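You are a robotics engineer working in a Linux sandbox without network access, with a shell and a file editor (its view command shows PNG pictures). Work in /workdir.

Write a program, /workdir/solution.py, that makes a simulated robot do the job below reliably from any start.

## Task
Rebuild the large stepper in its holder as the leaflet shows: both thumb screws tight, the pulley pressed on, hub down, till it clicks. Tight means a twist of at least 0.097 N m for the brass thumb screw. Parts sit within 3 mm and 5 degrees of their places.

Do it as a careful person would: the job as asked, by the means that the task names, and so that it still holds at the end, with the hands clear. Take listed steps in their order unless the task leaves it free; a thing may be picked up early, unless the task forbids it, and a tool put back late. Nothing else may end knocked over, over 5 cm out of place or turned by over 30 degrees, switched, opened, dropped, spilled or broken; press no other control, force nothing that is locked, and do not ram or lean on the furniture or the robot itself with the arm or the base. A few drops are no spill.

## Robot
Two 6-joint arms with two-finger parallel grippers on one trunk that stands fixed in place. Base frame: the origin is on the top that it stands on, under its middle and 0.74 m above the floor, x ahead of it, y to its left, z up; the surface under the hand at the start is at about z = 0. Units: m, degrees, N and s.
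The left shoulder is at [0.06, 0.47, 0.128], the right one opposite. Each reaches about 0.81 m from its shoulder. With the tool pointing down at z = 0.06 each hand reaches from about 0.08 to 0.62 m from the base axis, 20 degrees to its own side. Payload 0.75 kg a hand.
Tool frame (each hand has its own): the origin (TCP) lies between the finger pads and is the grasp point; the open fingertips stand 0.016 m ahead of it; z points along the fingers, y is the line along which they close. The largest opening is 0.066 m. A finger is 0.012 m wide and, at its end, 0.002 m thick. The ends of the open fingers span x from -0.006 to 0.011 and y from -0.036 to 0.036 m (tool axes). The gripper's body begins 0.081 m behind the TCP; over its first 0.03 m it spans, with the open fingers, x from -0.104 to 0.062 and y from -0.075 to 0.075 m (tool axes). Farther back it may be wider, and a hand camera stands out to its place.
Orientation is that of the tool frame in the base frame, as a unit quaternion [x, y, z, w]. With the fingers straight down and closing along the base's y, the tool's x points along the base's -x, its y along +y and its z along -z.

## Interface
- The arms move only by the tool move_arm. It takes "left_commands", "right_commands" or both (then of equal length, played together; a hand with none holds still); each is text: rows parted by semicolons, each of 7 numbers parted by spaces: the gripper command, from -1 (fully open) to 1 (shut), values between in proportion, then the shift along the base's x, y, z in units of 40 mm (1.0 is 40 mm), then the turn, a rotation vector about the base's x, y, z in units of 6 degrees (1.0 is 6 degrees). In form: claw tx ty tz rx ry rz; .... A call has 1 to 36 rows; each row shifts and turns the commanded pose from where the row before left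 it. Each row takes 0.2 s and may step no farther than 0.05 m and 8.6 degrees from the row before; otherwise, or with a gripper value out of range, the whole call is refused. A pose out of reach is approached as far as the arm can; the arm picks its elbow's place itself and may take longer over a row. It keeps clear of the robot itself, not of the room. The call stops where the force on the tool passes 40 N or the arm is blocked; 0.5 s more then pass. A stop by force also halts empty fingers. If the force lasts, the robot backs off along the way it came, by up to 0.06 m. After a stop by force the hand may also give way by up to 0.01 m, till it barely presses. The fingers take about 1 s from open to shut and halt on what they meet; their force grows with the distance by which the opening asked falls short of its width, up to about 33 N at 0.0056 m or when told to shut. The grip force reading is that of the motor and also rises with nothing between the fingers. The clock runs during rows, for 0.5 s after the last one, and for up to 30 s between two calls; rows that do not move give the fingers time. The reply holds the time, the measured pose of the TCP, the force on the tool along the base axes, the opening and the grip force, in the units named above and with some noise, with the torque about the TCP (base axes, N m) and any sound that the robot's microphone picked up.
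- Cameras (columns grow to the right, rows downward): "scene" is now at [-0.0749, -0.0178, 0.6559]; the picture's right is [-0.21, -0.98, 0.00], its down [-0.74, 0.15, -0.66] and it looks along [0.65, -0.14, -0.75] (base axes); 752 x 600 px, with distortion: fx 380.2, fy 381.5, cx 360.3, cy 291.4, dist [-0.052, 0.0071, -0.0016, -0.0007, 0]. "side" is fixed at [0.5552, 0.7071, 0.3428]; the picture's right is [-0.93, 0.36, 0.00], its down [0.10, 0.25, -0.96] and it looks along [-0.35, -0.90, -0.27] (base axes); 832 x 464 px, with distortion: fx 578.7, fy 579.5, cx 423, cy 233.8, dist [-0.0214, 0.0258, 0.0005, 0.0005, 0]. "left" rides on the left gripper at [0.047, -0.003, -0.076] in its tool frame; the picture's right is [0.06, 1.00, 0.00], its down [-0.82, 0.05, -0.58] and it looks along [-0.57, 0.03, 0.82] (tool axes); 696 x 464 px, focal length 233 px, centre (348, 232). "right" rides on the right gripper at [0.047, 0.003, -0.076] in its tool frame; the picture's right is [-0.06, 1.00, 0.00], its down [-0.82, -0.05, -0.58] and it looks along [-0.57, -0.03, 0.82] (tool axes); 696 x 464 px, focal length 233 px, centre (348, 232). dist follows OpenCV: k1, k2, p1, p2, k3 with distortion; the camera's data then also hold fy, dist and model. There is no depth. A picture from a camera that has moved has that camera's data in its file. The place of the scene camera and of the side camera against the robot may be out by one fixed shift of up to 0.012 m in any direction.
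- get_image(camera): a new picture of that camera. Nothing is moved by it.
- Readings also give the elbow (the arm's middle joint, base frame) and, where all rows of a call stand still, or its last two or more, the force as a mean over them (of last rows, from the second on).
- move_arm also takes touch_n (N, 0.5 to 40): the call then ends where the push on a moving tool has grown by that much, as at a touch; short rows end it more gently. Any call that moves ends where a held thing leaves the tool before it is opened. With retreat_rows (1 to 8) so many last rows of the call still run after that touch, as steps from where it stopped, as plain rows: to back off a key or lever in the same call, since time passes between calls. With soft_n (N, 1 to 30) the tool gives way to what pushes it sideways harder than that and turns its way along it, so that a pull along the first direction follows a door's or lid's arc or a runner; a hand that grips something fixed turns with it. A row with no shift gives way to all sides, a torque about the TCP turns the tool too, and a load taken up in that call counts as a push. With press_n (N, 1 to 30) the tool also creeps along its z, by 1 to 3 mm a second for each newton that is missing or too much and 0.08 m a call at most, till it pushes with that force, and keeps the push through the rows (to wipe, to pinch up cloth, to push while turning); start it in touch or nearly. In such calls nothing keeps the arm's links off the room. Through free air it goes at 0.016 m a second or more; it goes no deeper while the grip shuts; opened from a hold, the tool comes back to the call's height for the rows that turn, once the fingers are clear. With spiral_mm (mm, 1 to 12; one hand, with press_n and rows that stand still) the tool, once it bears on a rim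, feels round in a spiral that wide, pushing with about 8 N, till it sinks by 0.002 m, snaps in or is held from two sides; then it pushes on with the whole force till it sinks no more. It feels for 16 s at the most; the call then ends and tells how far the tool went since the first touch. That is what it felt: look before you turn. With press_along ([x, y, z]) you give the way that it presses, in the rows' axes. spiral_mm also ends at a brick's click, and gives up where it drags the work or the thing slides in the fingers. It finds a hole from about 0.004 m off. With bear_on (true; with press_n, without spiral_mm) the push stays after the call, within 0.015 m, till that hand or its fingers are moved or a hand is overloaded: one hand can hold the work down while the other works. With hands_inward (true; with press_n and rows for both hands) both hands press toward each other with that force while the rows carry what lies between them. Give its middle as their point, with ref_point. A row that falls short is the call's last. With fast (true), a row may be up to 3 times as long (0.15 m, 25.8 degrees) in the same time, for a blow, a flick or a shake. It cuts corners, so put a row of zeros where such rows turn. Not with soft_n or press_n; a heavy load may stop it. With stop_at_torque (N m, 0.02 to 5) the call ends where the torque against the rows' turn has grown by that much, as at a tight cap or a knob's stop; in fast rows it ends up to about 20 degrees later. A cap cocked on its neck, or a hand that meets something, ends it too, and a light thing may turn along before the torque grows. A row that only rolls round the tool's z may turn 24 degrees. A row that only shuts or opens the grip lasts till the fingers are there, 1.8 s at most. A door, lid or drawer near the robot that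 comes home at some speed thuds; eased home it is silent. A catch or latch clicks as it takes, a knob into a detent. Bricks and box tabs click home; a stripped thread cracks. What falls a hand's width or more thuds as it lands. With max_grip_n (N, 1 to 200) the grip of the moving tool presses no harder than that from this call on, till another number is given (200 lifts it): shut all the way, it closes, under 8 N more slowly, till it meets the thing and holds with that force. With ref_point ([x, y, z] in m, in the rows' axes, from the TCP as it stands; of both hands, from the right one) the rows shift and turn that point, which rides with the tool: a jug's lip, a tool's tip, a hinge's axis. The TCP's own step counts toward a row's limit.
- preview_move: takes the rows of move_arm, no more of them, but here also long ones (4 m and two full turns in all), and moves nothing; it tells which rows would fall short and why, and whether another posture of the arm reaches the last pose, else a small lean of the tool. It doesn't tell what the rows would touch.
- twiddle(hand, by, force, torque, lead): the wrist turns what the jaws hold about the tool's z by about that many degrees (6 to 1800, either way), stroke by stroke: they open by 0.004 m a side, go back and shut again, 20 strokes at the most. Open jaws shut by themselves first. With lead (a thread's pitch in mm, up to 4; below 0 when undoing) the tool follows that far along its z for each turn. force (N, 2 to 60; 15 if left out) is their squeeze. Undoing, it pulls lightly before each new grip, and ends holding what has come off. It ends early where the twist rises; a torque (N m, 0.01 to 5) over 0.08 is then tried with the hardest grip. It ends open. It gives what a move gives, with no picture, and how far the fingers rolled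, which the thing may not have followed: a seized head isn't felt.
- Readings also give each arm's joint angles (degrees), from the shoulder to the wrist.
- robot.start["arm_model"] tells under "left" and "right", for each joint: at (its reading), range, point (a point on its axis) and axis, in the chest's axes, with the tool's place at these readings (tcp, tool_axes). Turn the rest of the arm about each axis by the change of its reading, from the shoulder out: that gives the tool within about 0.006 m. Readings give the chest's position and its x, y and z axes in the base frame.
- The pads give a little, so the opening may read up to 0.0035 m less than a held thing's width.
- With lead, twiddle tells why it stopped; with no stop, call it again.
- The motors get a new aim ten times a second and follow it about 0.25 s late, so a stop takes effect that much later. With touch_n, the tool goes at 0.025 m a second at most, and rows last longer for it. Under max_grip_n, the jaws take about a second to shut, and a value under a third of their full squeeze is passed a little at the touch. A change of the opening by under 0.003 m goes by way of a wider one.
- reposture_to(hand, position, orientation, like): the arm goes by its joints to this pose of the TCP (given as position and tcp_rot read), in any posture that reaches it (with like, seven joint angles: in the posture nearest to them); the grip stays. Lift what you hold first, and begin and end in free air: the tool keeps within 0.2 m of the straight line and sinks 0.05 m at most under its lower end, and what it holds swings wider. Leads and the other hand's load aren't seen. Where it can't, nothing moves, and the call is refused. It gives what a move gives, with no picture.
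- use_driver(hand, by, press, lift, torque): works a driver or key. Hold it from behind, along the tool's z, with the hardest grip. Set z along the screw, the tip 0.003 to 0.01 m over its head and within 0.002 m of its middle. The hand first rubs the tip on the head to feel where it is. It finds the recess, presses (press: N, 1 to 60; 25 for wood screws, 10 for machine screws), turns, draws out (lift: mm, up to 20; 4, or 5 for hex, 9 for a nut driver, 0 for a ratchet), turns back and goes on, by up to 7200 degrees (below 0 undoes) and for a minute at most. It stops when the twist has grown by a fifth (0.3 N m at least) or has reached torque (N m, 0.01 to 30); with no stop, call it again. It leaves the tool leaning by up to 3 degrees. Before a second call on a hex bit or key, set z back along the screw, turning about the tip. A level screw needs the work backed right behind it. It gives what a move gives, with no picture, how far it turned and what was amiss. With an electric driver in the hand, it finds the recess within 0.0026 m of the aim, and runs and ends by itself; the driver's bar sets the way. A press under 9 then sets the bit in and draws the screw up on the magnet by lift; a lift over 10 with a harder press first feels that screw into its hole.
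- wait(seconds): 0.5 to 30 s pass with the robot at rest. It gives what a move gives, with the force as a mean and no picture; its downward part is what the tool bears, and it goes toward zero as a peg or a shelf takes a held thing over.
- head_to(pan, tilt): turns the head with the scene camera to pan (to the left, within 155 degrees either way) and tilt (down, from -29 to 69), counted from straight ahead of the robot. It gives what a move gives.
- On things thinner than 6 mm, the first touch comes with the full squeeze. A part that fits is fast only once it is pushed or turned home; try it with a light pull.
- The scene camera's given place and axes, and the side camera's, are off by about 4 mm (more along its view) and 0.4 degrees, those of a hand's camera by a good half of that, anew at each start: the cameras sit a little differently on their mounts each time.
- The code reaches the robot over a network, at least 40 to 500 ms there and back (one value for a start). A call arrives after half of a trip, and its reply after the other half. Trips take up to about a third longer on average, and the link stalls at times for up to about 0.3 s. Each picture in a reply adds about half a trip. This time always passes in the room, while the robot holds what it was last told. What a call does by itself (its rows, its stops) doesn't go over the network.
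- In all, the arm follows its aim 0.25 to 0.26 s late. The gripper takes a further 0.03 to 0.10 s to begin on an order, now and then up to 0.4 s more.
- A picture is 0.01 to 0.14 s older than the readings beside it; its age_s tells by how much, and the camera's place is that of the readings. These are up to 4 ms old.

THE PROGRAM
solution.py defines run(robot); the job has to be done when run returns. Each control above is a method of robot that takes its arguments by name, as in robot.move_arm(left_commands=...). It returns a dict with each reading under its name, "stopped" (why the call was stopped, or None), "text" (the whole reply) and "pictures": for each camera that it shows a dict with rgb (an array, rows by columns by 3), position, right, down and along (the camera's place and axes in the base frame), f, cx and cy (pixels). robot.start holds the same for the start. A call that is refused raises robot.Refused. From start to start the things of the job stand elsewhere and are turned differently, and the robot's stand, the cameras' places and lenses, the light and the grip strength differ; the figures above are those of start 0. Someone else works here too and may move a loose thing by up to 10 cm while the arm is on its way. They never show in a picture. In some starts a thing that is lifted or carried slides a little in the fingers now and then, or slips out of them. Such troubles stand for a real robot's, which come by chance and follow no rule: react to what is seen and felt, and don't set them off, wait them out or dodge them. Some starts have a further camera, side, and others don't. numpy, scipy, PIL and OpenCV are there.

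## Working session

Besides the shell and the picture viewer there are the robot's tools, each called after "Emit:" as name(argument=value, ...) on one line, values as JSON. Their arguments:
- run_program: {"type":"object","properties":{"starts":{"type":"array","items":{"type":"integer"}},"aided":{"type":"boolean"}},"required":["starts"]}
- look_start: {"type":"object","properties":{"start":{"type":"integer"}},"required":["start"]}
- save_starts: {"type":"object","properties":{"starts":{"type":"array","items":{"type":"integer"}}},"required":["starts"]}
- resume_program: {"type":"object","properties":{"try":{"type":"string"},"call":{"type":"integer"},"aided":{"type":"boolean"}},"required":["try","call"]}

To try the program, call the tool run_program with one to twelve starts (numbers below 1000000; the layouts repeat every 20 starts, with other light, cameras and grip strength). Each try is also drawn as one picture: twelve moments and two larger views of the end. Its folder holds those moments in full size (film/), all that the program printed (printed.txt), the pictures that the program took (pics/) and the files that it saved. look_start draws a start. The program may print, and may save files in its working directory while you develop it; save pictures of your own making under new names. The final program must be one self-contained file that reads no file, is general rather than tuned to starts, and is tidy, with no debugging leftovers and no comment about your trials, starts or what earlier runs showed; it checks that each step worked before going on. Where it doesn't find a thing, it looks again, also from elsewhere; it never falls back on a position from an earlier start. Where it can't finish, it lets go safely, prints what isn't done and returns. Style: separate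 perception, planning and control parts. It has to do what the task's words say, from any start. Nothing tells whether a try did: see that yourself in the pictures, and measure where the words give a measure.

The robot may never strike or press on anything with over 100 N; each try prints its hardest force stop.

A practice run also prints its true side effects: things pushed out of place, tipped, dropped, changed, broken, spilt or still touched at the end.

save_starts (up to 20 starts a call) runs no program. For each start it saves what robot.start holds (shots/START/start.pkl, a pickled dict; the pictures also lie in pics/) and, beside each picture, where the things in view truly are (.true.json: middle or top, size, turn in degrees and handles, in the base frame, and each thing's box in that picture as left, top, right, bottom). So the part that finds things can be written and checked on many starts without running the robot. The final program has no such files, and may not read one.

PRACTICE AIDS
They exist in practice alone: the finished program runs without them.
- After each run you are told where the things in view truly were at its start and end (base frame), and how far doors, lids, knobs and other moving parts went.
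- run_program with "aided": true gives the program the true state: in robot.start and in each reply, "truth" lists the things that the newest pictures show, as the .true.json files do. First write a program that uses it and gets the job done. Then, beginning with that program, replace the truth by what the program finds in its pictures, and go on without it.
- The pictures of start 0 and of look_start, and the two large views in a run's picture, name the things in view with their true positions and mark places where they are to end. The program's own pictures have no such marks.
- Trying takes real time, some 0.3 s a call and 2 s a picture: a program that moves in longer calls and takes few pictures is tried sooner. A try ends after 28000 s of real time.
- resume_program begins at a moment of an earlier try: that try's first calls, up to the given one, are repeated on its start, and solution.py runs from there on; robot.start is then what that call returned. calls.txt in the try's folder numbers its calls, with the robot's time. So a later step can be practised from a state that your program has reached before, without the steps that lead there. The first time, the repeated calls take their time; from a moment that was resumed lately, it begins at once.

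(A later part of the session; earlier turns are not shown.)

View /workdir/v/a.png

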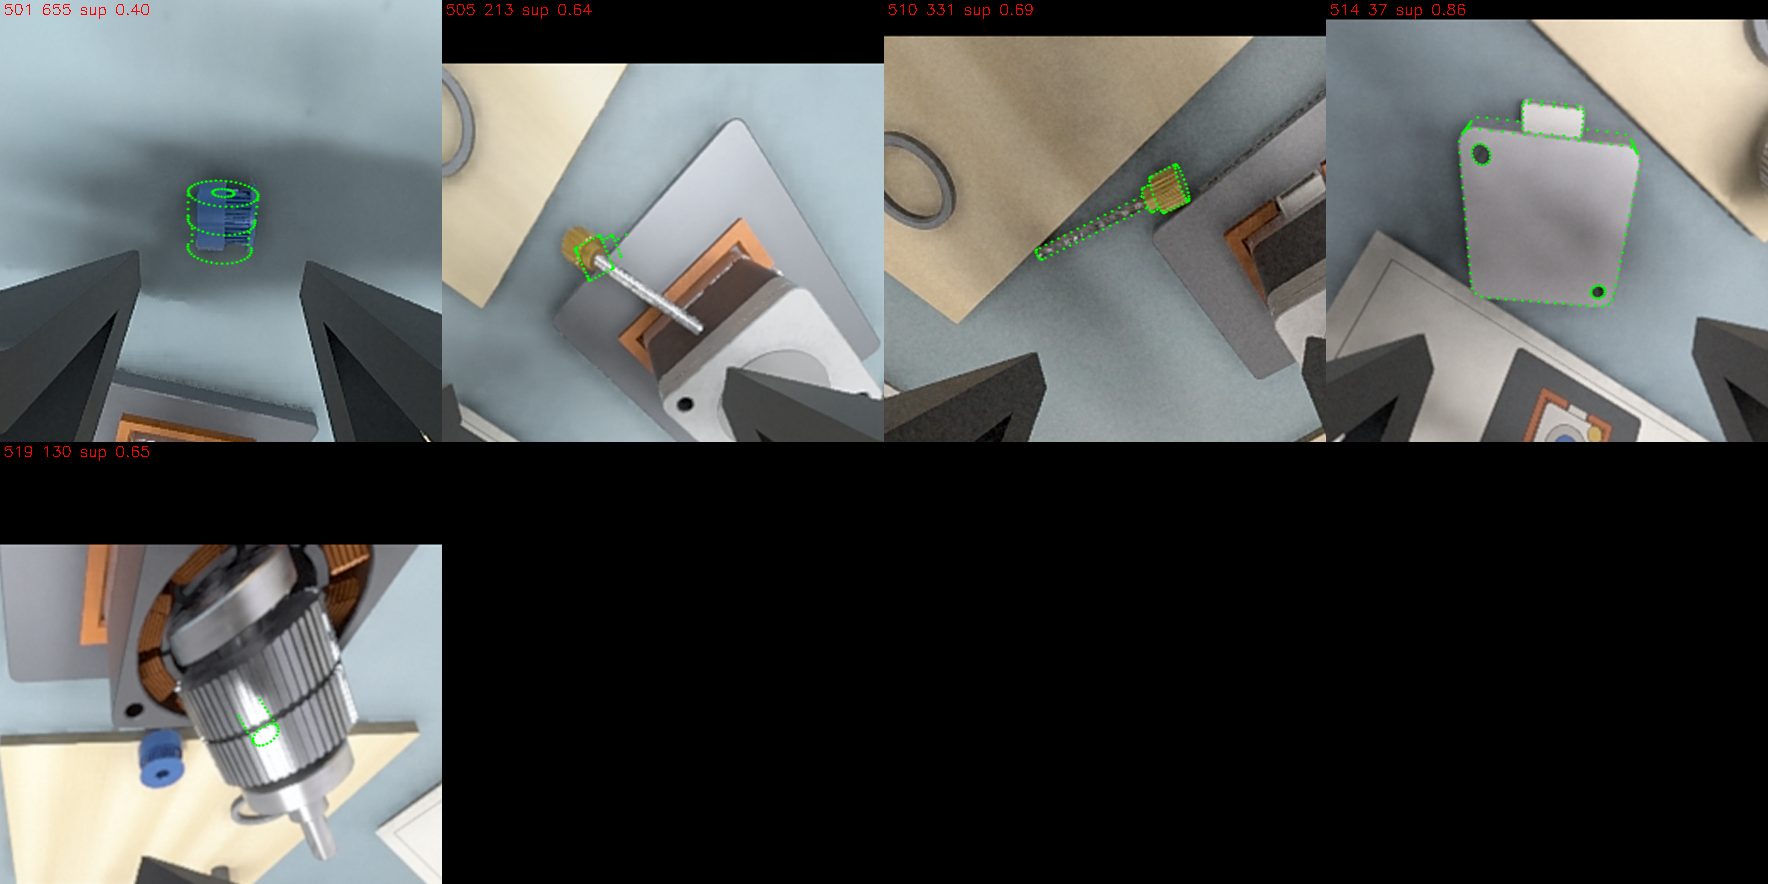

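```bash
cd /workdir && grep -E "TROUBLE|PICK|PUT|LOWER front|IDENT front|SETTLE" runs/024_start510/trace.txt | awk '/X dropped the front/{f=1} f' | cut -c1-140 | head -60; echo; grep -E "TROUBLE|PICK|PUT|IDENT|TRUE|BAD" runs/024_start512/trace.txt | cut -c1-150 | awk '/X dropped the rear|X dropped the pulley/{f=32} f>0{print; f--}'
```

```text
[129  243] TROUBLE X dropped the front end cap
[138  264] IDENT front end cap True True [266.  94.  19.] tilt 20 yaw 92 
[138  264] PICK front end cap left at [267.  90.   9.] tilt 20 slant 20/0 cost 0.51 [-57.  14. 114. -15.  36.  44.]
[155  292] LOWER front end cap to [-0.  -0.2 34.5] got [-1.5 -0.6 33.5  0.2 -0.1 -0. ]
[157  295] LOWER front end cap to [-0.   0.1 16. ] got [-1.3 -0.  15.3  0.1  0.  -0.3]
[159  298] LOWER front end cap to [-0.1  0.   6. ] got [-0.2  0.7  4.6  0.3 -0.4  0.2]
[161  300] LOWER front end cap to [ 0.  -0.1 -3.5] got [-0.1  0.1  1.6 -0.  -0.2  0. ]
[165  304] LOWER front end cap to [-0.   0.2 -3.5] got [-0.2  0.6  1.7 -0.  -0.1 -0.2]
[169  308] LOWER front end cap to [-0.  -0.2 -3.5] got [-0.  -0.2  1.5 -0.2 -0.1  0.3]
[173  312] LOWER front end cap to [ 0.2  0.3 -3.5] got [ 0.1  0.1  1.5  0.  -0.1  0.4]
[179  318] LOWER front end cap to [-0.7 -0.3 -3.5] got [-0.2  0.1  1.9  0.  -0.1 -0.1]
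[185  324] LOWER front end cap to [ 0.6 -0.6 -3.5] got [ 0.3 -0.7  2.1 -0.  -0.4  0.3]
[189  328] LOWER front end cap to [-0.3  0.9 -3.5] got [-0.3  0.3  1.9 -0.  -0.3 -0.2]
[195  334] LOWER front end cap to [-0.8 -0.8 -3.5] got [-0.4 -0.2  2.3 -0.3  0.1 -0. ]
[195  334] TROUBLE the front end cap doesn't go in
[207  358] LOWER front end cap to [-0.   0.1 34.5] got [ 0.7  0.4 34.2  0.3 -0.6 -0.2]
[209  361] LOWER front end cap to [-0.  -0.1 16. ] got [-0.  -0.7 17.  -0.  -0.6 -0.1]
[211  364] LOWER front end cap to [0.  0.1 6. ] got [-0.7  0.   5.7  0.1 -0.1 -0.2]
[213  366] LOWER front end cap to [ 0.  -0.1 -3.5] got [-0.3  0.1  1.6  0.3  0.  -0.2]
[217  370] LOWER front end cap to [ 0.1  0.  -3.5] got [ 0.1 -0.   1.8 -0.3 -0.4 -0.1]
[221  374] LOWER front end cap to [ 0.1 -0.5 -3.5] got [-0.2  0.2  1.7  0.1 -0.2 -0.2]
[225  378] LOWER front end cap to [ 0.4  0.2 -3.5] got [-0.2  0.5  1.8  0.1 -0.2 -0.3]
[229  382] LOWER front end cap to [-0.6 -0.5 -3.5] got [-0.2  0.1  2.  -0.1 -0.2 -0.2]
[233  386] LOWER front end cap to [ 0.5 -0.6 -3.5] got [ 0.2 -0.2  2.  -0.1 -0.3  0.1]
[237  390] LOWER front end cap to [-0.3  0.6 -3.5] got [-0.3  0.1  1.8 -0.1 -0.1 -0.4]
[241  394] LOWER front end cap to [-0.6 -0.8 -3.5] got [-0.3 -0.4  2.2 -0.7 -0.1 -0.4]
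[241  394] TROUBLE the front end cap doesn't go in
[254  418] PUT front end cap [205. 187.  12.] tilt 0.1
[258  427] IDENT front end cap True True [205. 187.  12.] tilt 0 yaw 120 
[258  427] PICK front end cap left at [205. 187.   1.] tilt 0 slant 0/0 cost 0.28 [-64.   7. 124.   4.  50.  -4.]
[273  450] LOWER front end cap to [ 0.   0.  34.5] got [ 0.3 -0.3 35.4  0.1 -0.2  0.1]
[275  453] LOWER front end cap to [-0.1 -0.  16. ] got [ 0.2 -0.6 15.8 -0.2 -0.3 -0.1]
[277  456] LOWER front end cap to [ 0.  -0.1  6. ] got [-0.3  0.4  6.1 -0.  -0.5  0. ]
[279  458] LOWER front end cap to [ 0.   0.  -3.5] got [-0.2  0.4  2.  -0.1 -0.3 -0.2]
[283  462] LOWER front end cap to [-0.   0.1 -3.5] got [-0.1 -0.   2.  -0.2 -0.3 -0.2]
[287  466] LOWER front end cap to [-0.  -0.3 -3.5] got [-0.   0.   2.3 -0.4 -0.3  0.1]
[291  470] LOWER front end cap to [ 0.3  0.6 -3.5] got [-0.1 -0.2  1.8 -0.5 -0.3  0. ]
[295  474] LOWER front end cap to [-0.7 -0.  -3.5] got [-0.1  0.   1.5 -0.5 -0.1 -0.2]
[299  478] LOWER front end cap to [ 0.6 -0.2 -3.5] got [ 0.5  0.1  1.5 -0.2 -0.3  0.1]
[303  482] LOWER front end cap to [-0.3  0.6 -3.5] got [-0.2  0.2  1.   0.   0.1 -0.1]
[305  484] LOWER front end cap to [-0.1 -0.2 -5. ] got [-0.2 -0.1  1.5 -0.2  0.1 -0.2]
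[309  490] SETTLE front end cap [-0.1 -0.3  1.4  0.1  0.6 -0.1]
[312  498] PICK thumb screw right at [ 364. -191.   10.] tilt 0 slant 20/20 cost 0.36 [ 44.   4. 114.  -2.  43.   4.]
[322  513] TROUBLE X dropped the thumb screw
[331  532] TROUBLE no hand can take the thumb screw
[334  540] TROUBLE no hand can take the thumb screw
[335  540] TROUBLE no hand can take the thumb screw
[336  540] TROUBLE no hand can take the thumb screw
[337  540] TROUBLE no hand can take the thumb screw
[338  540] TROUBLE no hand can take the thumb screw

[ 22   51] TROUBLE X dropped the rear end cap
[ 31   76] IDENT rear end cap True True [187. -31.  11.] tilt 179 yaw -144 
[ 31   76]    TRUE [([179.0, -27.0, 9.0], 180)]
[ 31   76] PICK rear end cap left at [187. -31.  19.] tilt 179 slant 5/175 cost 17.18 [-78.  37.  75.   6.  66. -42.]
[ 49  110] PUT rear end cap [240. 153.  11.] tilt 179.7
[ 49  110]    TRUE [([231.0, 154.0, 9.0], 180)]
[ 51  116] IDENT rear end cap True True [240. 153.  11.] tilt 180 yaw 23 
[ 51  116]    TRUE [([231.0, 154.0, 9.0], 180)]
[ 51  116] PICK rear end cap left at [240. 153.  19.] tilt 180 slant 35/145 cost 10.71 [-81.  13. 126.  51.  48.  65.]
[ 73  157]    l rear end cap  sup 0.32 vis  90 sur 1.3 BAD d[ 2.1  0.3  0.3 -0.8 -1.8 -2.2]
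[ 73  157] TROUBLE the rear end cap isn't where it should be
[ 80  179] IDENT rear end cap True True [204. 168.  11.] tilt 179 yaw -17 
[ 80  179]    TRUE [([197.0, 168.0, 9.0], 180)]
[ 80  179] PICK rear end cap left at [204. 168.  19.] tilt 179 slant 50/130 cost 10.65 [ -90.   25.  113.   44.   78. -140.]
[ 99  220]    l rear end cap  sup 0.46 vis  55 sur 2.0 BAD d[ 2.3  2.4 -1.5  3.1  0.9  0.4]
[ 99  220] TROUBLE the rear end cap isn't where it should be
[106  240] IDENT rear end cap True True [257. 286.  11.] tilt 179 yaw 1 
[106  240]    TRUE [([254.0, 290.0, 9.0], 180)]
[106  240] PICK rear end cap left at [257. 286.  19.] tilt 179 slant 34/145 cost 10.45 [-18.   5. 137. -40.  56. -45.]
[125  283] PUT rear end cap [240. 188.  29.] tilt 88.5
[125  283]    TRUE [([235.0, 188.0, 32.0], 90)]
[127  289] IDENT rear end cap False False [240. 188.  29.] tilt 89 yaw 121 
[127  289]    TRUE [([235.0, 188.0, 32.0], 90)]
[129  294] IDENT rear end cap True True [239. 188.  28.] tilt 89 yaw -59 
[129  294]    TRUE [([235.0, 188.0, 32.0], 90)]
[129  294] PICK rear end cap left at [246. 192.  28.] tilt 89 slant 54/35 cost 3.07 [ -85.   24.  115.   49.   79. -140.]
[148  330] PUT rear end cap [132. 189.   9.] tilt 0.2
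[148  330]    TRUE [([130.0, 187.0, 9.0], 0)]
[150  335] IDENT rear end cap True True [132. 189.   9.] tilt 0 yaw 30 
[150  335]    TRUE [([130.0, 187.0, 9.0], 0)]
[150  335] PICK rear end cap left at [132. 189.   1.] tilt 0 slant 0/0 cost 0.93 [-76.   2. 130.   1.  48. -13.]
[160  351] TROUBLE the left arm was stopped: stopped in row 7 (left hand): the held thing left the tool; the commanded pose is now the measured one
[640 1109] TROUBLE X dropped the pulley
[649 1131] IDENT pulley False False [385. -85.  14.] tilt 0 yaw -0 
[649 1131]    TRUE [([380.0, -83.0, 20.0], 90)]
[651 1138] IDENT pulley False False [385. -85.  14.] tilt 0 yaw -0 
[651 1138]    TRUE [([380.0, -83.0, 20.0], 90)]
[653 1144] IDENT pulley False False [385. -85.  14.] tilt 0 yaw -0 
[653 1144]    TRUE [([380.0, -83.0, 20.0], 90)]
[655 1150] IDENT pulley True True [381. -85.  27.] tilt 88 yaw -33 
[655 1150]    TRUE [([380.0, -83.0, 20.0], 90)]
[655 1150] PICK pulley right at [373. -80.  27.] tilt 88 slant 43/45 cost 2.80 [34. 47. 64. 40. 88. 58.]
[659 1162]    r pulley        sup 0.42 vis  66 sur 2.5 BAD d[ 4.2  0.8 -0.3  0.3 -0.  -0.1]
[659 1162] TROUBLE the pulley isn't where it should be
[666 1181] IDENT pulley False False [385. -85.  14.] tilt 0 yaw -0 
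[666 1181]    TRUE [([380.0, -83.0, 20.0], 90)]
[668 1188] IDENT pulley False False [385. -85.  14.] tilt 0 yaw -0 
[668 1188]    TRUE [([380.0, -83.0, 20.0], 90)]
[670 1196] IDENT pulley False False [385. -85.  14.] tilt 0 yaw -0 
[670 1196]    TRUE [([380.0, -83.0, 20.0], 90)]
[672 1201] IDENT pulley True True [381. -83.  14.] tilt 87 yaw 147 
[672 1201]    TRUE [([380.0, -83.0, 20.0], 90)]
[672 1201] PICK pulley right at [389. -88.  13.] tilt 87 slant 3/90 cost 9.70 [49. 36. 75.  4. 68. 80.]
[674 1211]    r pulley        sup 0.42 vis  72 sur 1.9 BAD d[-2.5  2.3 -0.1 -1.   0.   0.1]
[674 1211] TROUBLE the pulley isn't where it should be
[681 1229] IDENT pulley False False [384. -85.  14.] tilt 0 yaw -0 
[681 1229]    TRUE [([380.0, -83.0, 20.0], 90)]
[683 1236] IDENT pulley False False [384. -85.  14.] tilt 0 yaw -0 
[683 1236]    TRUE [([380.0, -83.0, 20.0], 90)]
[685 1242] IDENT pulley False False [384. -85.  14.] tilt 0 yaw -0 
[685 1242]    TRUE [([380.0, -83.0, 20.0], 90)]
[687 1248] IDENT pulley True True [383. -86.  19.] tilt 97 yaw -125 
[687 1248]    TRUE [([380.0, -83.0, 20.0], 90)]
[687 1248] PICK pulley right at [389. -78.  20.] tilt 97 slant 12/85 cost 9.49 [50. 28. 89.  2. 50. -6.]
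```

```bash
cd /workdir && wc -l src/*.py && ls runs | tail -15
```

```text
   113 src/a_geometry.py
   288 src/b_shapes.py
    48 src/c_kinematics.py
   205 src/d_edges.py
   192 src/e_belief.py
   182 src/f_eyes.py
   271 src/f_survey.py
   294 src/g_planning.py
   177 src/h_control.py
   582 src/j_job.py
  2352 total
023_start454
023_start456
023_start457
024_start501
024_start502
024_start504
024_start505
024_start506
024_start508
024_start510
024_start512
024_start513
024_start514
024_start516
024_start519
```

```bash
cd /workdir && cat src/j_job.py
```

```text
# =============================================================================
# The job, part 1: getting about, finding the parts and handling them
# =============================================================================
class Bench:
    """The robot at its table, with all that it believes about the things there."""

    def __init__(self, robot):
        self.robot, self.belief = robot, Belief()
        self.hands = [Hand(self.belief, name, robot.start) for name in ("left", "right")]
        self.arms = {hand: Arm(robot, hand) for hand in self.hands}
        self.things = [Thing(self.belief, kind)
                       for kind in (HOLDER, REAR_CAP, STATOR, ROTOR, FRONT_CAP, SCREW, SCREW, PULLEY)]
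        self.holder, self.rear, self.stator, self.rotor, self.front, *self.screws, self.pulley = self.things
        self.eyes = Eyes(robot, self.belief, self.things)
        self.survey = Survey(robot, self.belief, self.things)
        self.parked, self.calibrated, self.sleeves = set(), set(), []
        self.motor_checked = False
        self.in_work = None     # the part last reached for
        for hand in self.hands:
            self.eyes.calibrate_mount(View(robot.start["pictures"][hand.name]), hand)

    # ---- where the parts belong ----
    def built(self):
        """The holder and what sits in it, from the top down."""
        return [thing for thing in self.things[::-1] if thing.seated] + [self.holder]

    def guide(self, thing):
        return {REAR_CAP: self.holder, STATOR: self.rear, ROTOR: self.stator, FRONT_CAP: self.stator,
                SCREW: self.front, PULLEY: self.rotor}[thing.kind]

    def seat(self, thing, guide=None):
        guide = guide or self.guide(thing)
        while guide is not self.holder and not guide.seated:
            guide = self.guide(guide)
        across = SCREW_HOLES[self.screws.index(thing)] if thing.kind is SCREW else (0, 0)
        return guide.T @ pose(np.r_[across, thing.kind.seat - guide.kind.seat] * MM)

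    def height(self, thing):
        """How far a part stands above its seat, in mm."""
        return (inverse(self.seat(thing)) @ thing.T)[2, 3] / MM

    def over_motor(self, thing):
        """Whether any of a part is over the holder's frame."""
        return np.abs(carry(inverse(self.holder.T) @ thing.T, np.vstack(thing.shape.skin))[:, :2]).max(axis=1).min() < 45 * MM

    def in_bore(self, thing):
        """Whether the stator is round a rotor's body or a screw's shank."""
        return (thing.kind in (ROTOR, SCREW) and self.stator.seated and self.height(thing) < thing.kind.gates[1] - 5
                and np.linalg.norm((thing.T - self.seat(thing))[:2, 3]) < 5 * MM)

    def shake(self):
        """Allows that a touch has moved what is built."""
        for thing in self.built():
            thing.loosen(*{HOLDER: (0.15, 0.1), REAR_CAP: (1, 0.2), FRONT_CAP: (1, 1)}.get(thing.kind, (0, 0.3)))

    # ---- getting about ----
    def held_by(self, hand):
        return [thing for thing in self.things if thing.parent is hand]

    def obstacles(self, but=None):
        bodies = [(carry(thing.T, corners), 0.0 if thing.identified else 4 * MM)
                  for thing in self.things if thing.found and thing is not but and not thing.held for corners in thing.shape.skin]
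        fixed = [carry(T, SLEEVE.skin[0]) for T in self.sleeves] + self.survey.clutter + [TRUNK]
        return Obstacles(bodies + [(corners, 0.0) for corners in fixed], self.survey.leaflet)

    def planner(self, thing):
        return Planner(self.hands, thing.kind, self.seat(thing), self.obstacles(but=thing), self.survey.places)

    def travel(self, hand, goal):
        self.parked.discard(hand)
        self.arms[hand].travel(goal, [carry(inverse(hand.T) @ thing.T, np.vstack(thing.shape.skin)) for thing in self.held_by(hand)])

    def park(self, but=None):
        for hand in self.hands:
            if hand is not but and hand not in self.parked:
                side = np.sign(hand.linkage.shoulder[1])
                self.travel(hand, pose((0.33, 0.30 * side, 0.25)) @ tool_pose(-side * 30 * DEG, 0))
                self.parked.add(hand)

    def call_on(self, hand):
        """Clears the other hand away. A hand's first looks, and the first after a trouble, are at the motor."""
        self.park(but=hand)
        if hand not in self.calibrated or not self.motor_checked:
            self.check_motor(hand)
        return self.arms[hand]

    def nearest_hand(self, point):
        return min(self.hands, key=lambda hand: np.linalg.norm(point - hand.linkage.shoulder))

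    # ---- looking ----
    def view(self, hand, point, distance, swings=range(-90, 91, 30), oblique=False):
        """Takes a hand's camera to where it sees a point. Gives whether it could."""
        goal, cost = plan_viewpoint(hand, point, distance + 0.08 * len(self.held_by(hand)), self.obstacles(), swings, oblique)
        if cost == np.inf:
            return False
        if not self.held_by(hand):
            self.arms[hand].claw = claw_for(FULL_OPENING)
        self.travel(hand, goal)
        return True

    def watch(self, hand, things):
        """A look that has to show the first of the things. Gives those that it shows."""
        seen = self.eyes.look(hand, things)
        if things[0] not in seen:
            raise Trouble(f"the {things[0].kind.name} isn't where it should be")
        return seen

    def find(self, thing):
        """Looks over the table from the head, and then with each hand from several places, till the thing shows."""
        self.park()
        for pan in 0, 20, -20:
            if not thing.found:
                self.survey.from_head(pan)
        for x, y in itertools.product((0.27, 0.48), (0.05, -0.05, 0.25, -0.25)) if self.survey.leaflet else ():
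            point = np.array([x, y, 0.0])
            hand = self.nearest_hand(point)
            if not thing.found:
                self.park(but=hand)
                if self.view(hand, point, 0.2):
                    self.survey.from_hand(self.eyes.picture(hand), hand)
        if not thing.found:
            self.survey.refuted.clear()
            thing.strayed = True
            raise Trouble(f"the {thing.kind.name} isn't to be seen")

    def inspect(self, hand, thing):
        """Makes sure from close by of a thing that was seen from afar."""
        point = thing.middle
        point[2] = max(carry(thing.T, Z * 0.7 * thing.kind.height * MM)[2], BOARD_HEIGHT + 0.7 * thing.kind.height * MM)
        for swings, oblique, margin in (((-30, 0, 30), thing.kind is PULLEY, 0.02), ((30, 60, 90), True, 0.015),
                                        ((-30, -60, -90), True, 0.01), (range(-90, 91, 30), False, 0.0)):
            if self.view(hand, point, 0.075, swings, oblique) and self.eyes.identify(hand, thing, margin):
                return self.eyes.assume_level(thing)
        self.survey.refute(thing)
        raise Trouble(f"the {thing.kind.name} isn't where it was seen")

    def check_motor(self, hand):
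        """Looks at what is built from several sides, which also shows the arm's errors."""
        built, seen = self.built(), set()
        middle = carry(self.holder.T, Z * MM * max(thing.kind.seat + thing.kind.height for thing in built) / 2)
        for swings, distance in ((-60, -45, -30), 0.15), ((30, 45, 60), 0.12), ((-15, 0, 15), 0.10):
            if self.view(hand, middle, distance, swings):
                seen.update(self.eyes.look(hand, built[::-1]))
            missing = [] if self.held_by(hand) else [
                thing for k, thing in enumerate(built[:-1])
                if thing not in seen and (thing.kind is SCREW or not seen.intersection(built[:k]))]
            if hand in self.calibrated and self.holder in seen and not missing:
                break
        if self.holder not in seen:
            self.holder.lose()
            raise Trouble("the holder isn't where it was seen")
        self.holder.identified = self.motor_checked = True
        self.calibrated.add(hand)
        for thing in missing:
            self.doubt(thing)
        if missing:
            raise Trouble(f"the {missing[0].kind.name} has left its place")

    def doubt(self, thing):
        """A part is no longer known to be where it was. Over the motor it is looked for there first."""
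        if not self.over_motor(thing):
            return thing.lose()
        in_bore, seat = self.in_bore(thing), self.seat(thing)
        if not (thing.held or in_bore):
            return thing.set_loose(thing.T, spread((4, 4, 8), 6))
        stops = [gate for gate in thing.kind.gates if 8 < gate < self.height(thing) + 3] + [0]
        thing.set_loose(seat @ pose(Z * stops[0] * MM) @ turn(Z * yaw_of(inverse(seat) @ thing.T)),
                        spread((1, 1, 5), 1) if in_bore else spread((4, 4, 8), 6))
        thing.guises = [(thing.shape, pose(Z * (stop - stops[0]) * MM)) for stop in stops[1:]]

    # ---- taking and leaving ----
    def align(self, hand, work, goal, watched, across, along, enough=lambda: False):
        """Brings the frame work() to goal(), looks and corrects till it is within so many mm."""
        for _ in range(3):
            if enough():
                return
            self.arms[hand].bring(work(), goal())
            self.watch(hand, watched)
            error = to_twist(inverse(goal()) @ work())
            if np.linalg.norm(error[:2]) + abs(error[5]) * 15 * MM < across * MM and abs(error[2]) < along * MM:
                return

    def align_grip(self, hand, thing, grip, above, watched, across, along):
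        touch = pose(grip.touch, thing.T[:3, :3].T)
        self.align(hand, lambda: hand.T @ inverse(grip.T) @ touch, lambda: raised(thing.T @ touch, above),
                   [thing, *watched], across, along)

    def reach_for(self, hand, thing, grip, opening, watched=()):
        """Comes down on a thing from above till it lies between the open fingers."""
        above = overhang(thing.shape, thing.T, thing.T @ grip.T) + 5 * MM
        self.arms[hand].claw = claw_for(opening)
        self.travel(hand, raised(thing.T @ grip.T, above + 0.015))
        self.watch(hand, [thing, *watched])
        self.align_grip(hand, thing, grip, above, watched, 2.2, 4)
        self.align_grip(hand, thing, grip, 0.0, watched, 1.6, 1.5)

    def pick(self, thing, plan):
        hand, arm, kind = plan.hand, self.call_on(plan.hand), thing.kind
        self.in_work = thing
        self.reach_for(hand, thing, plan.grip, plan.grip.approach_opening)
        arm.set_opening(0)
        if abs(hand.opening - plan.grip.width + MM) > 4 * MM:
            raise Trouble(f"the fingers missed the {kind.name}")
        if thing.shape is SLEEVED_SCREW:
            self.sleeves.append(thing.T)
            thing.shape = kind.shape
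        rest, touch = thing.T, carry(inverse(hand.T) @ thing.T, plan.grip.touch)
        thing.attach(hand, spread(1.2, 1.5))
        arm.slack.load, arm.heard = kind.mass, ""
        arm.move(raised(hand.T, (45 if kind is SCREW else 25) * MM), 0.008)
        thing.loosen(1, 2)
        self.check_hold(hand, thing)
        if kind is not SCREW and carry(hand.T, touch)[2] - carry(thing.T, plan.grip.touch)[2] > 5 * MM:
            self.set_down(hand, thing, rest)
            raise Trouble(f"the {kind.name} has slid in the fingers")

    def check_hold(self, hand, thing, others=()):
        if hand.opening < 3 * MM:
            raise Trouble(f"the {thing.kind.name} has left the fingers")
        thing.guided = self.in_bore(thing)
        thing.loosen(0.2, 0.3)
        return self.watch(hand, [thing, *others])

    def let_go(self, hand, thing):
        """Opens the fingers and draws them clear of a thing."""
        arm = self.arms[hand]
        arm.slack.load = 0.0
        arm.relax()
        arm.set_opening(release_opening(hand.opening + MM))
        arm.move(raised(hand.T, overhang(thing.shape, thing.T, hand.T) + 0.02), 0.008)

    def set_down(self, hand, thing, goal):
        self.arms[hand].bring(thing.T, raised(goal, -4 * MM), 0.003, free=False)
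        thing.attach(None, spread(2, 3))
        self.let_go(hand, thing)
        self.watch(hand, [thing])
        self.eyes.assume_level(thing)

    def put_down(self, hand, thing):
        """Leaves a held part where it can be taken again: on the table, or a screw in its sleeve."""
        putting = self.planner(thing).putting(hand, inverse(thing.T) @ hand.T, hand.opening)
        if putting:
            goal, rim = putting[1], 0.0
        elif thing.kind is SCREW and self.sleeves:
            sleeve = self.sleeves.pop()
            goal, rim = standing(*sleeve[:3, 3], yaw_of(thing.T)), 34 * MM
        else:
            raise Trouble(f"there is no place to put the {thing.kind.name}")
        self.travel(hand, raised(goal, rim + 0.025) @ inverse(thing.T) @ hand.T)
        self.check_hold(hand, thing)
        self.align(hand, lambda: thing.T, lambda: raised(goal, rim + 0.008), [thing], 1.0 if rim else 3, 3)
        self.set_down(hand, thing, goal)
        thing.identified, thing.guises = False, []

    def abandon(self, hand, thing):
        """Lowers a held part, as it hangs, onto a free place and lets go."""
        corners, obstacles = carry(thing.T, np.vstack(thing.shape.skin)), self.obstacles()
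        foot = np.r_[thing.middle[:2], corners[:, 2].min()]
        goal = min((pose(point - foot) @ hand.T for point, _ in self.survey.places if obstacles.clearance(point[None], 0.06) > 0.05),
                   key=lambda T: pose_cost(hand, T, 0.03, obstacles, hand.opening), default=pose(-Z * foot[2]) @ hand.T)
        self.travel(hand, raised(goal, 0.02))
        self.arms[hand].move(goal, 0.003, free=False)
        thing.lose()
        self.let_go(hand, thing)

    def make_sure_of(self, thing):
        if not thing.found:
            self.find(thing)
        if not thing.identified:
            plan = self.planner(thing).transfer(thing.T)
            hand = plan.hand if plan else self.nearest_hand(thing.middle)
            self.call_on(hand)
            self.inspect(hand, thing)

    def shift(self, thing):
        """Moves a part to a better place on the table, and stands it up if that can be done."""
        if not thing.held:
            self.make_sure_of(thing)
            plan = self.planner(thing).relay(thing.T)
            if plan is None:
                raise Trouble(f"no hand can take the {thing.kind.name}")
            self.pick(thing, plan)
        self.put_down(thing.parent, thing)

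    def recover(self):
        """Draws the hands back, with what they still hold, and looks over the table anew."""
        for hand, arm in self.arms.items():
            for thing in self.held_by(hand):
                arm.send([], still=6)
                thing.loosen(2, 3)
                if hand.opening < 3 * MM:
                    self.doubt(thing)
                    self.in_work = None
            if not self.held_by(hand):
                arm.slack.load = 0.0
                if arm.claw > 0.99:
                    arm.set_opening(release_opening(hand.opening + 0.005))
            if hand not in self.parked:
                arm.move(raised(hand.T, 0.04), 0.006)
        if self.in_work and self.in_work.found and not self.in_work.parent:
            self.doubt(self.in_work)
        self.in_work, self.motor_checked = None, False
        self.park()
        self.survey.from_head(0)


# =============================================================================
# The job, part 2: building the motor
# =============================================================================
class Job(Bench):
    TRIES = 10                  # at each step
    PECKS = 8                   # at each gate
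    PITCH = 0.8                 # mm, of a thumb screw
    RUN_DOWN = 2240 * DEG       # takes a screw that rests on its thread just down to the cap
    STROKE = 320 * DEG
    TIGHT = 0.097               # N m
    RESISTING = 0.06            # a twist that no free screw shows
    PROOFS = 10                 # so many of the noisy readings have to show a twist

    def __init__(self, robot):
        super().__init__(robot)
        self.turns_left, self.twists, self.free_twists = {}, {}, {hand: [] for hand in self.hands}
        self.clicked = False
        self.setbacks = Counter()

    # ---- setting a part in ----
    def sits(self, thing):
        """Whether a part is down on its seat, and turned so that the screws can pass."""
        kind, off = thing.kind, inverse(self.seat(thing)) @ thing.T
        askew = abs(wrap(yaw_of(off), 2 * np.pi / kind.symmetry)) if kind.symmetry else 0.0
        return (abs(self.height(thing)) < (8 if kind is SCREW else np.clip(kind.gates[-1] / 2, 1.6, 3))
                and np.linalg.norm(off[:2, 3]) < 3 * MM and tilt_of(off) < 5 * DEG
                and askew < (1.8 if kind is STATOR else 4) * DEG and (self.clicked or kind is not PULLEY))

    def settle(self, thing, down=True):
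        """Takes in that a part is in its place: level, within its play and, if it is down, at its height."""
        guide, seat, kind = self.guide(thing), self.seat(thing), thing.kind
        lean, depth = 0.3 if kind in (ROTOR, SCREW) else 0.1, 0.1 if down and kind is not SCREW else 20
        thing.attach(guide, spread(0.3, 0.3) if down else spread((1, 1, 1.5), 1))
        yaw = yaw_of(inverse(seat) @ thing.T)
        thing.relabel(turn(-Z * (np.round(yaw / np.pi) * np.pi if kind.symmetry else yaw)))
        sitting = inverse(guide.T) @ seat @ turn(Z * yaw_of(inverse(seat) @ thing.T))
        self.belief.update(self.belief.get(thing), sitting, np.linalg.inv(spread((kind.play, kind.play, depth), (lean, lean, 1e3))))

    def lower(self, hand, thing, goal):
        """Lowers a held part towards a goal where it may meet something, and looks how far it got."""
        self.arms[hand].bring(thing.T, goal, 0.003, free=False)
        self.shake()
        self.check_hold(hand, thing, self.built())

    def pass_gate(self, hand, thing, gate, over):
        """Pecks at an opening till a held part has entered it; over(height, aside) gives poses on its axis."""
        inside = lambda: self.height(thing) < max(gate - 2.5, 1.3)
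        lead = np.zeros(2)
        for peck in range(self.PECKS):
            search = 0.2 * peck * (peck > 1) * np.array([np.cos(2.4 * peck), np.sin(2.4 * peck)])
            aside = lead + search
            if peck or gate == thing.kind.gates[0]:
                self.align(hand, lambda: thing.T, lambda: over(gate + 5, aside), [thing, *self.built()], 1.3, 3.5, inside)
            elif self.height(thing) > gate + 9:
                self.lower(hand, thing, over(gate + 4))
            if not inside():
                self.lower(hand, thing, over(gate - 6, aside))
            if not inside() and self.height(thing) < gate - 1.5 and tilt_of(inverse(self.seat(thing)) @ thing.T) < 1.5 * DEG:
                self.lower(hand, thing, over(gate - 9, aside))
            if inside():
                return
            off = inverse(self.seat(thing)) @ thing.T
            towards_free_side = np.clip(off[:2, 2] / (5 * DEG), -0.6, 0.6)
            lead = np.clip(lead + 0.35 * (search - off[:2, 3] / MM) + towards_free_side, -2, 2)
        raise Trouble(f"the {thing.kind.name} doesn't go in")

    def thread(self, screw):
        """Takes in that a screw passes through its hole in the front cap."""
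        point = self.front.estimate().inverse() @ screw.estimate() @ pose(Z * (SCREW.gates[0] - 3 - self.height(screw)) * MM)
        miss = np.r_[np.array(SCREW_HOLES[self.screws.index(screw)]) * MM - point.T[:2, 3], 0]
        if np.linalg.norm(miss) > 6 * MM:
            raise Trouble("the thumb screw isn't in its hole")
        self.belief.update(point, pose(miss) @ point.T, np.diag([1, 1, 0, 0, 0, 0]) / (0.4 * MM) ** 2)

    def pass_stator(self, hand, screw, yaw):
        """Steers the loose front cap, by the screw that is in it, till the stator's hole takes the screw."""
        gate, lead = SCREW.gates[1], np.zeros(3)
        over = lambda height: pose(lead) @ self.seat(screw, self.stator) @ pose(Z * height * MM) @ turn(Z * yaw)
        self.thread(screw)
        self.lower(hand, screw, over(gate + 5))
        for _ in range(2 * self.PECKS):
            self.thread(screw)
            if self.height(screw) < gate - 2.5:
                return
            around = self.stator.T[:3, :3] @ unit([1, -1, 0])
            askew = around * (around @ (self.seat(screw, self.stator) - self.seat(screw))[:3, 3])
            if np.linalg.norm(askew) < 0.6 * MM and self.height(screw) > gate + 1.5:
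                lead = 0.5 * lead
                self.lower(hand, screw, over(gate - 5))
            else:
                lead = askew + unit(askew) * min(np.linalg.norm(askew), 0.7 * MM)
                self.lower(hand, screw, over(gate + 4))
        raise Trouble("the thumb screw doesn't go into the stator")

    def press_home(self, hand, pulley, over):
        """Presses harder and harder till the click is heard."""
        for depth in 5, 9, 13, 17, 22:
            if "snap" not in self.arms[hand].heard:
                self.lower(hand, pulley, over(-depth))
        self.clicked = "snap" in self.arms[hand].heard

    def set_in(self, hand, thing, yaw):
        kind = thing.kind
        over = lambda height, aside=(0, 0): self.seat(thing) @ pose(np.r_[aside, height] * MM) @ turn(Z * yaw)
        self.travel(hand, over(kind.gates[0] + ARRIVAL) @ inverse(thing.T) @ hand.T)
        if len(self.check_hold(hand, thing, self.built())) < 2:
            raise Trouble("the holder isn't where it was")
        for gate in kind.gates[:1 if kind is SCREW else None]:
            self.pass_gate(hand, thing, gate, over)
        if kind is SCREW:
            self.pass_stator(hand, thing, yaw)
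            for height in 20, 1:
                self.lower(hand, thing, over(height))
                self.thread(thing)
        elif kind is PULLEY:
            self.press_home(hand, thing, over)
        elif self.height(thing) > 1:
            self.lower(hand, thing, over(-5))

    def install(self, thing):
        """Takes a part one move nearer to its seat: onto it, or else to where it can be taken well."""
        if not thing.held:
            self.make_sure_of(thing)
            if self.sits(thing):
                return self.settle(thing)
            plan = self.planner(thing).transfer(thing.T)
            if plan is None:
                self.setbacks[self.install, thing] += 0.5
                return self.shift(thing)
            self.pick(thing, plan)
        hand = thing.parent
        cost, yaw = self.planner(thing).setting(hand, inverse(thing.T) @ hand.T, hand.opening)
        if cost == np.inf or (thing.tries >= 2 and thing.kind is not SCREW):
            self.setbacks[self.install, thing] += 0.5
            return self.put_down(hand, thing)
        thing.tries += 1
        self.call_on(hand)
        self.in_work = thing
        self.set_in(hand, thing, yaw)
        thing.attach(None, spread(0.7, 1.0))
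        if thing.kind in (ROTOR, SCREW):
            self.settle(thing, down=False)
        self.let_go(hand, thing)
        self.shake()
        self.watch(hand, [thing] + [other for other in self.built() if other is not thing])
        if not self.sits(thing):
            thing.attach(None, 0.0)
            raise Trouble(f"the {thing.kind.name} isn't down on its seat")
        self.settle(thing)
        self.turns_left[thing] = self.RUN_DOWN
        self.twists.pop(thing, None)

    # ---- tightening ----
    def grip_head(self, hand, screw, stance, roll, squeeze):
        """Takes hold of a screw's head with the wrist rolled to that angle. The wrist rolls there above the shaft."""
        arm = self.arms[hand]
        roll -= hand.angles_for(screw.T @ twist_grip(*stance, 0.0).T)[5]
        grip = twist_grip(*stance, roll)
        back = hand.angles_for(screw.T @ grip.T)[5] - hand.angles[5]
        if np.linalg.norm((hand.T - screw.T @ grip.T)[:3, 3]) > 0.015:
            self.reach_for(hand, screw, grip, TWIST_OPENING, [self.front])
        else:
            if abs(back) > 5 * DEG:
                arm.move(raised(hand.T, 0.022), 0.008, still=0)
                arm.roll(back)
                self.align_grip(hand, screw, grip, 0.014, [self.front], 2.6, 6)
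            self.align_grip(hand, screw, grip, 0.0, [self.front], 1.6, 2)
        arm.set_opening(0, squeeze)
        if abs(hand.opening - grip.width + MM) > 3 * MM:
            raise Trouble("the fingers missed the thumb screw")

    def leave_head(self, hand, screw):
        self.arms[hand].set_opening(TWIST_OPENING)
        self.belief.loosen(screw, spread((0, 0, 0.7), 0))
        self.shake()

    def run_down(self, hand, screw, stance):
        """Spins a screw in with long strokes. The grip is light, so that it slips once the head is down."""
        arm = self.arms[hand]
        while self.turns_left[screw] > 30 * DEG:
            stroke = min(self.STROKE, self.turns_left[screw])
            self.grip_head(hand, screw, stance, -self.STROKE / 2, 10)
            self.turns_left[screw] -= stroke
            arm.roll(stroke - 2 * arm.FEEL)
            self.free_twists[hand] += [arm.feel(), arm.feel()]
            self.leave_head(hand, screw)

    def firm_turn(self, hand, screw, stance):
        """One hard grip, turned in short steps. Gives the screw's twist over each three steps in a row."""
        self.grip_head(hand, screw, stance, hand.angles[5] if hand.angles[5] < 50 * DEG else -self.STROKE / 2, 200)
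        gripped, torques = hand.T[:3, 3], []
        while len(torques) < 3 or (len(torques) < 16 and np.linalg.norm(hand.T[:3, 3] - gripped) < 2.5 * MM):
            torques.append(self.arms[hand].feel())
        self.leave_head(hand, screw)
        return np.convolve(torques, np.ones(3) / 3, "valid") - np.median(self.free_twists[hand] or [0.1])

    def tighten(self, screw):
        """Runs a screw down, then turns it with hard grips till it has put up the twist asked for time and again."""
        plan = plan_twist(self.hands, screw, self.obstacles(but=screw))
        if plan is None:
            raise Trouble("no hand can turn the thumb screw")
        _, hand, *stance = plan
        arm, felt = self.call_on(hand), [0.0] * self.PROOFS
        self.turns_left.setdefault(screw, 0.0)
        self.run_down(hand, screw, stance)
        for grips_left in range(10)[::-1]:
            felt = sorted([*felt, *self.firm_turn(hand, screw, stance)])[-self.PROOFS:]
            if felt[0] >= (self.TIGHT if grips_left else self.RESISTING):
                self.twists[screw] = np.mean(felt)
                return arm.move(raised(hand.T, 0.03), 0.008)
            if felt[-1] < self.RESISTING and self.height(screw) > 1.3:
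                self.turns_left[screw] = (self.height(screw) - 0.7) / self.PITCH * 2 * np.pi
                break
        raise Trouble("the thumb screw doesn't get tight")

    # ---- the order of things ----
    def finish(self, holder):
        self.park(but=self.nearest_hand(holder.middle))
        self.check_motor(self.nearest_hand(holder.middle))

    def steps_left(self):
        """The leaflet's steps that aren't done, each as a method and its part."""
        return ([(self.install, thing) for thing in self.things[1:-1] if not thing.seated]
                + [(self.tighten, screw) for screw in self.screws if screw not in self.twists or not screw.seated]
                + [(self.install, self.pulley)] * (not self.pulley.seated))

    def next_step(self):
        if not self.holder.found:
            return self.find, self.holder
        steps = self.steps_left()
        if not steps:
            return None if self.motor_checked else (self.finish, self.holder)
        in_the_way = [thing for thing in self.things[1:] if thing is not steps[0][1]
                      and thing.found and not thing.seated and (thing.held or self.over_motor(thing))]
        return (self.shift, in_the_way[0]) if in_the_way else steps[0]

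    def attempt(self, method, *arguments):
        try:
            method(*arguments)
        except (Trouble, self.robot.Refused) as trouble:
            print("Trouble:", trouble)
            return False
        return True

    def run(self):
        fine = True
        while (step := self.next_step()) and self.setbacks[step] < self.TRIES:
            left = len(self.steps_left())
            fine = self.attempt(*step) if fine else self.attempt(self.recover)
            self.setbacks[step] += 0.1 if fine else 1
            self.motor_checked &= not left or bool(self.steps_left())
        self.wind_up()

    def wind_up(self):
        """Leaves nothing in the hands, draws them clear and tells what isn't done."""
        for hand in self.hands:
            for thing in self.held_by(hand):
                for way in self.put_down, self.abandon:
                    if thing.held:
                        self.attempt(way, hand, thing)
                if thing.held:
                    thing.lose()
            if self.arms[hand].claw > 0.99:
                self.attempt(self.arms[hand].set_opening, release_opening(hand.opening + 0.005))
        self.attempt(self.park)
        for method, thing in self.steps_left():
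            print(f"Not done: {method.__name__} the {thing.kind.name}.")
        for twist in self.twists.values():
            if twist < self.TIGHT:
                print(f"A thumb screw is down, but its twist read only {twist:.3f} N m.")


def run(robot):
    Job(robot).run()
```

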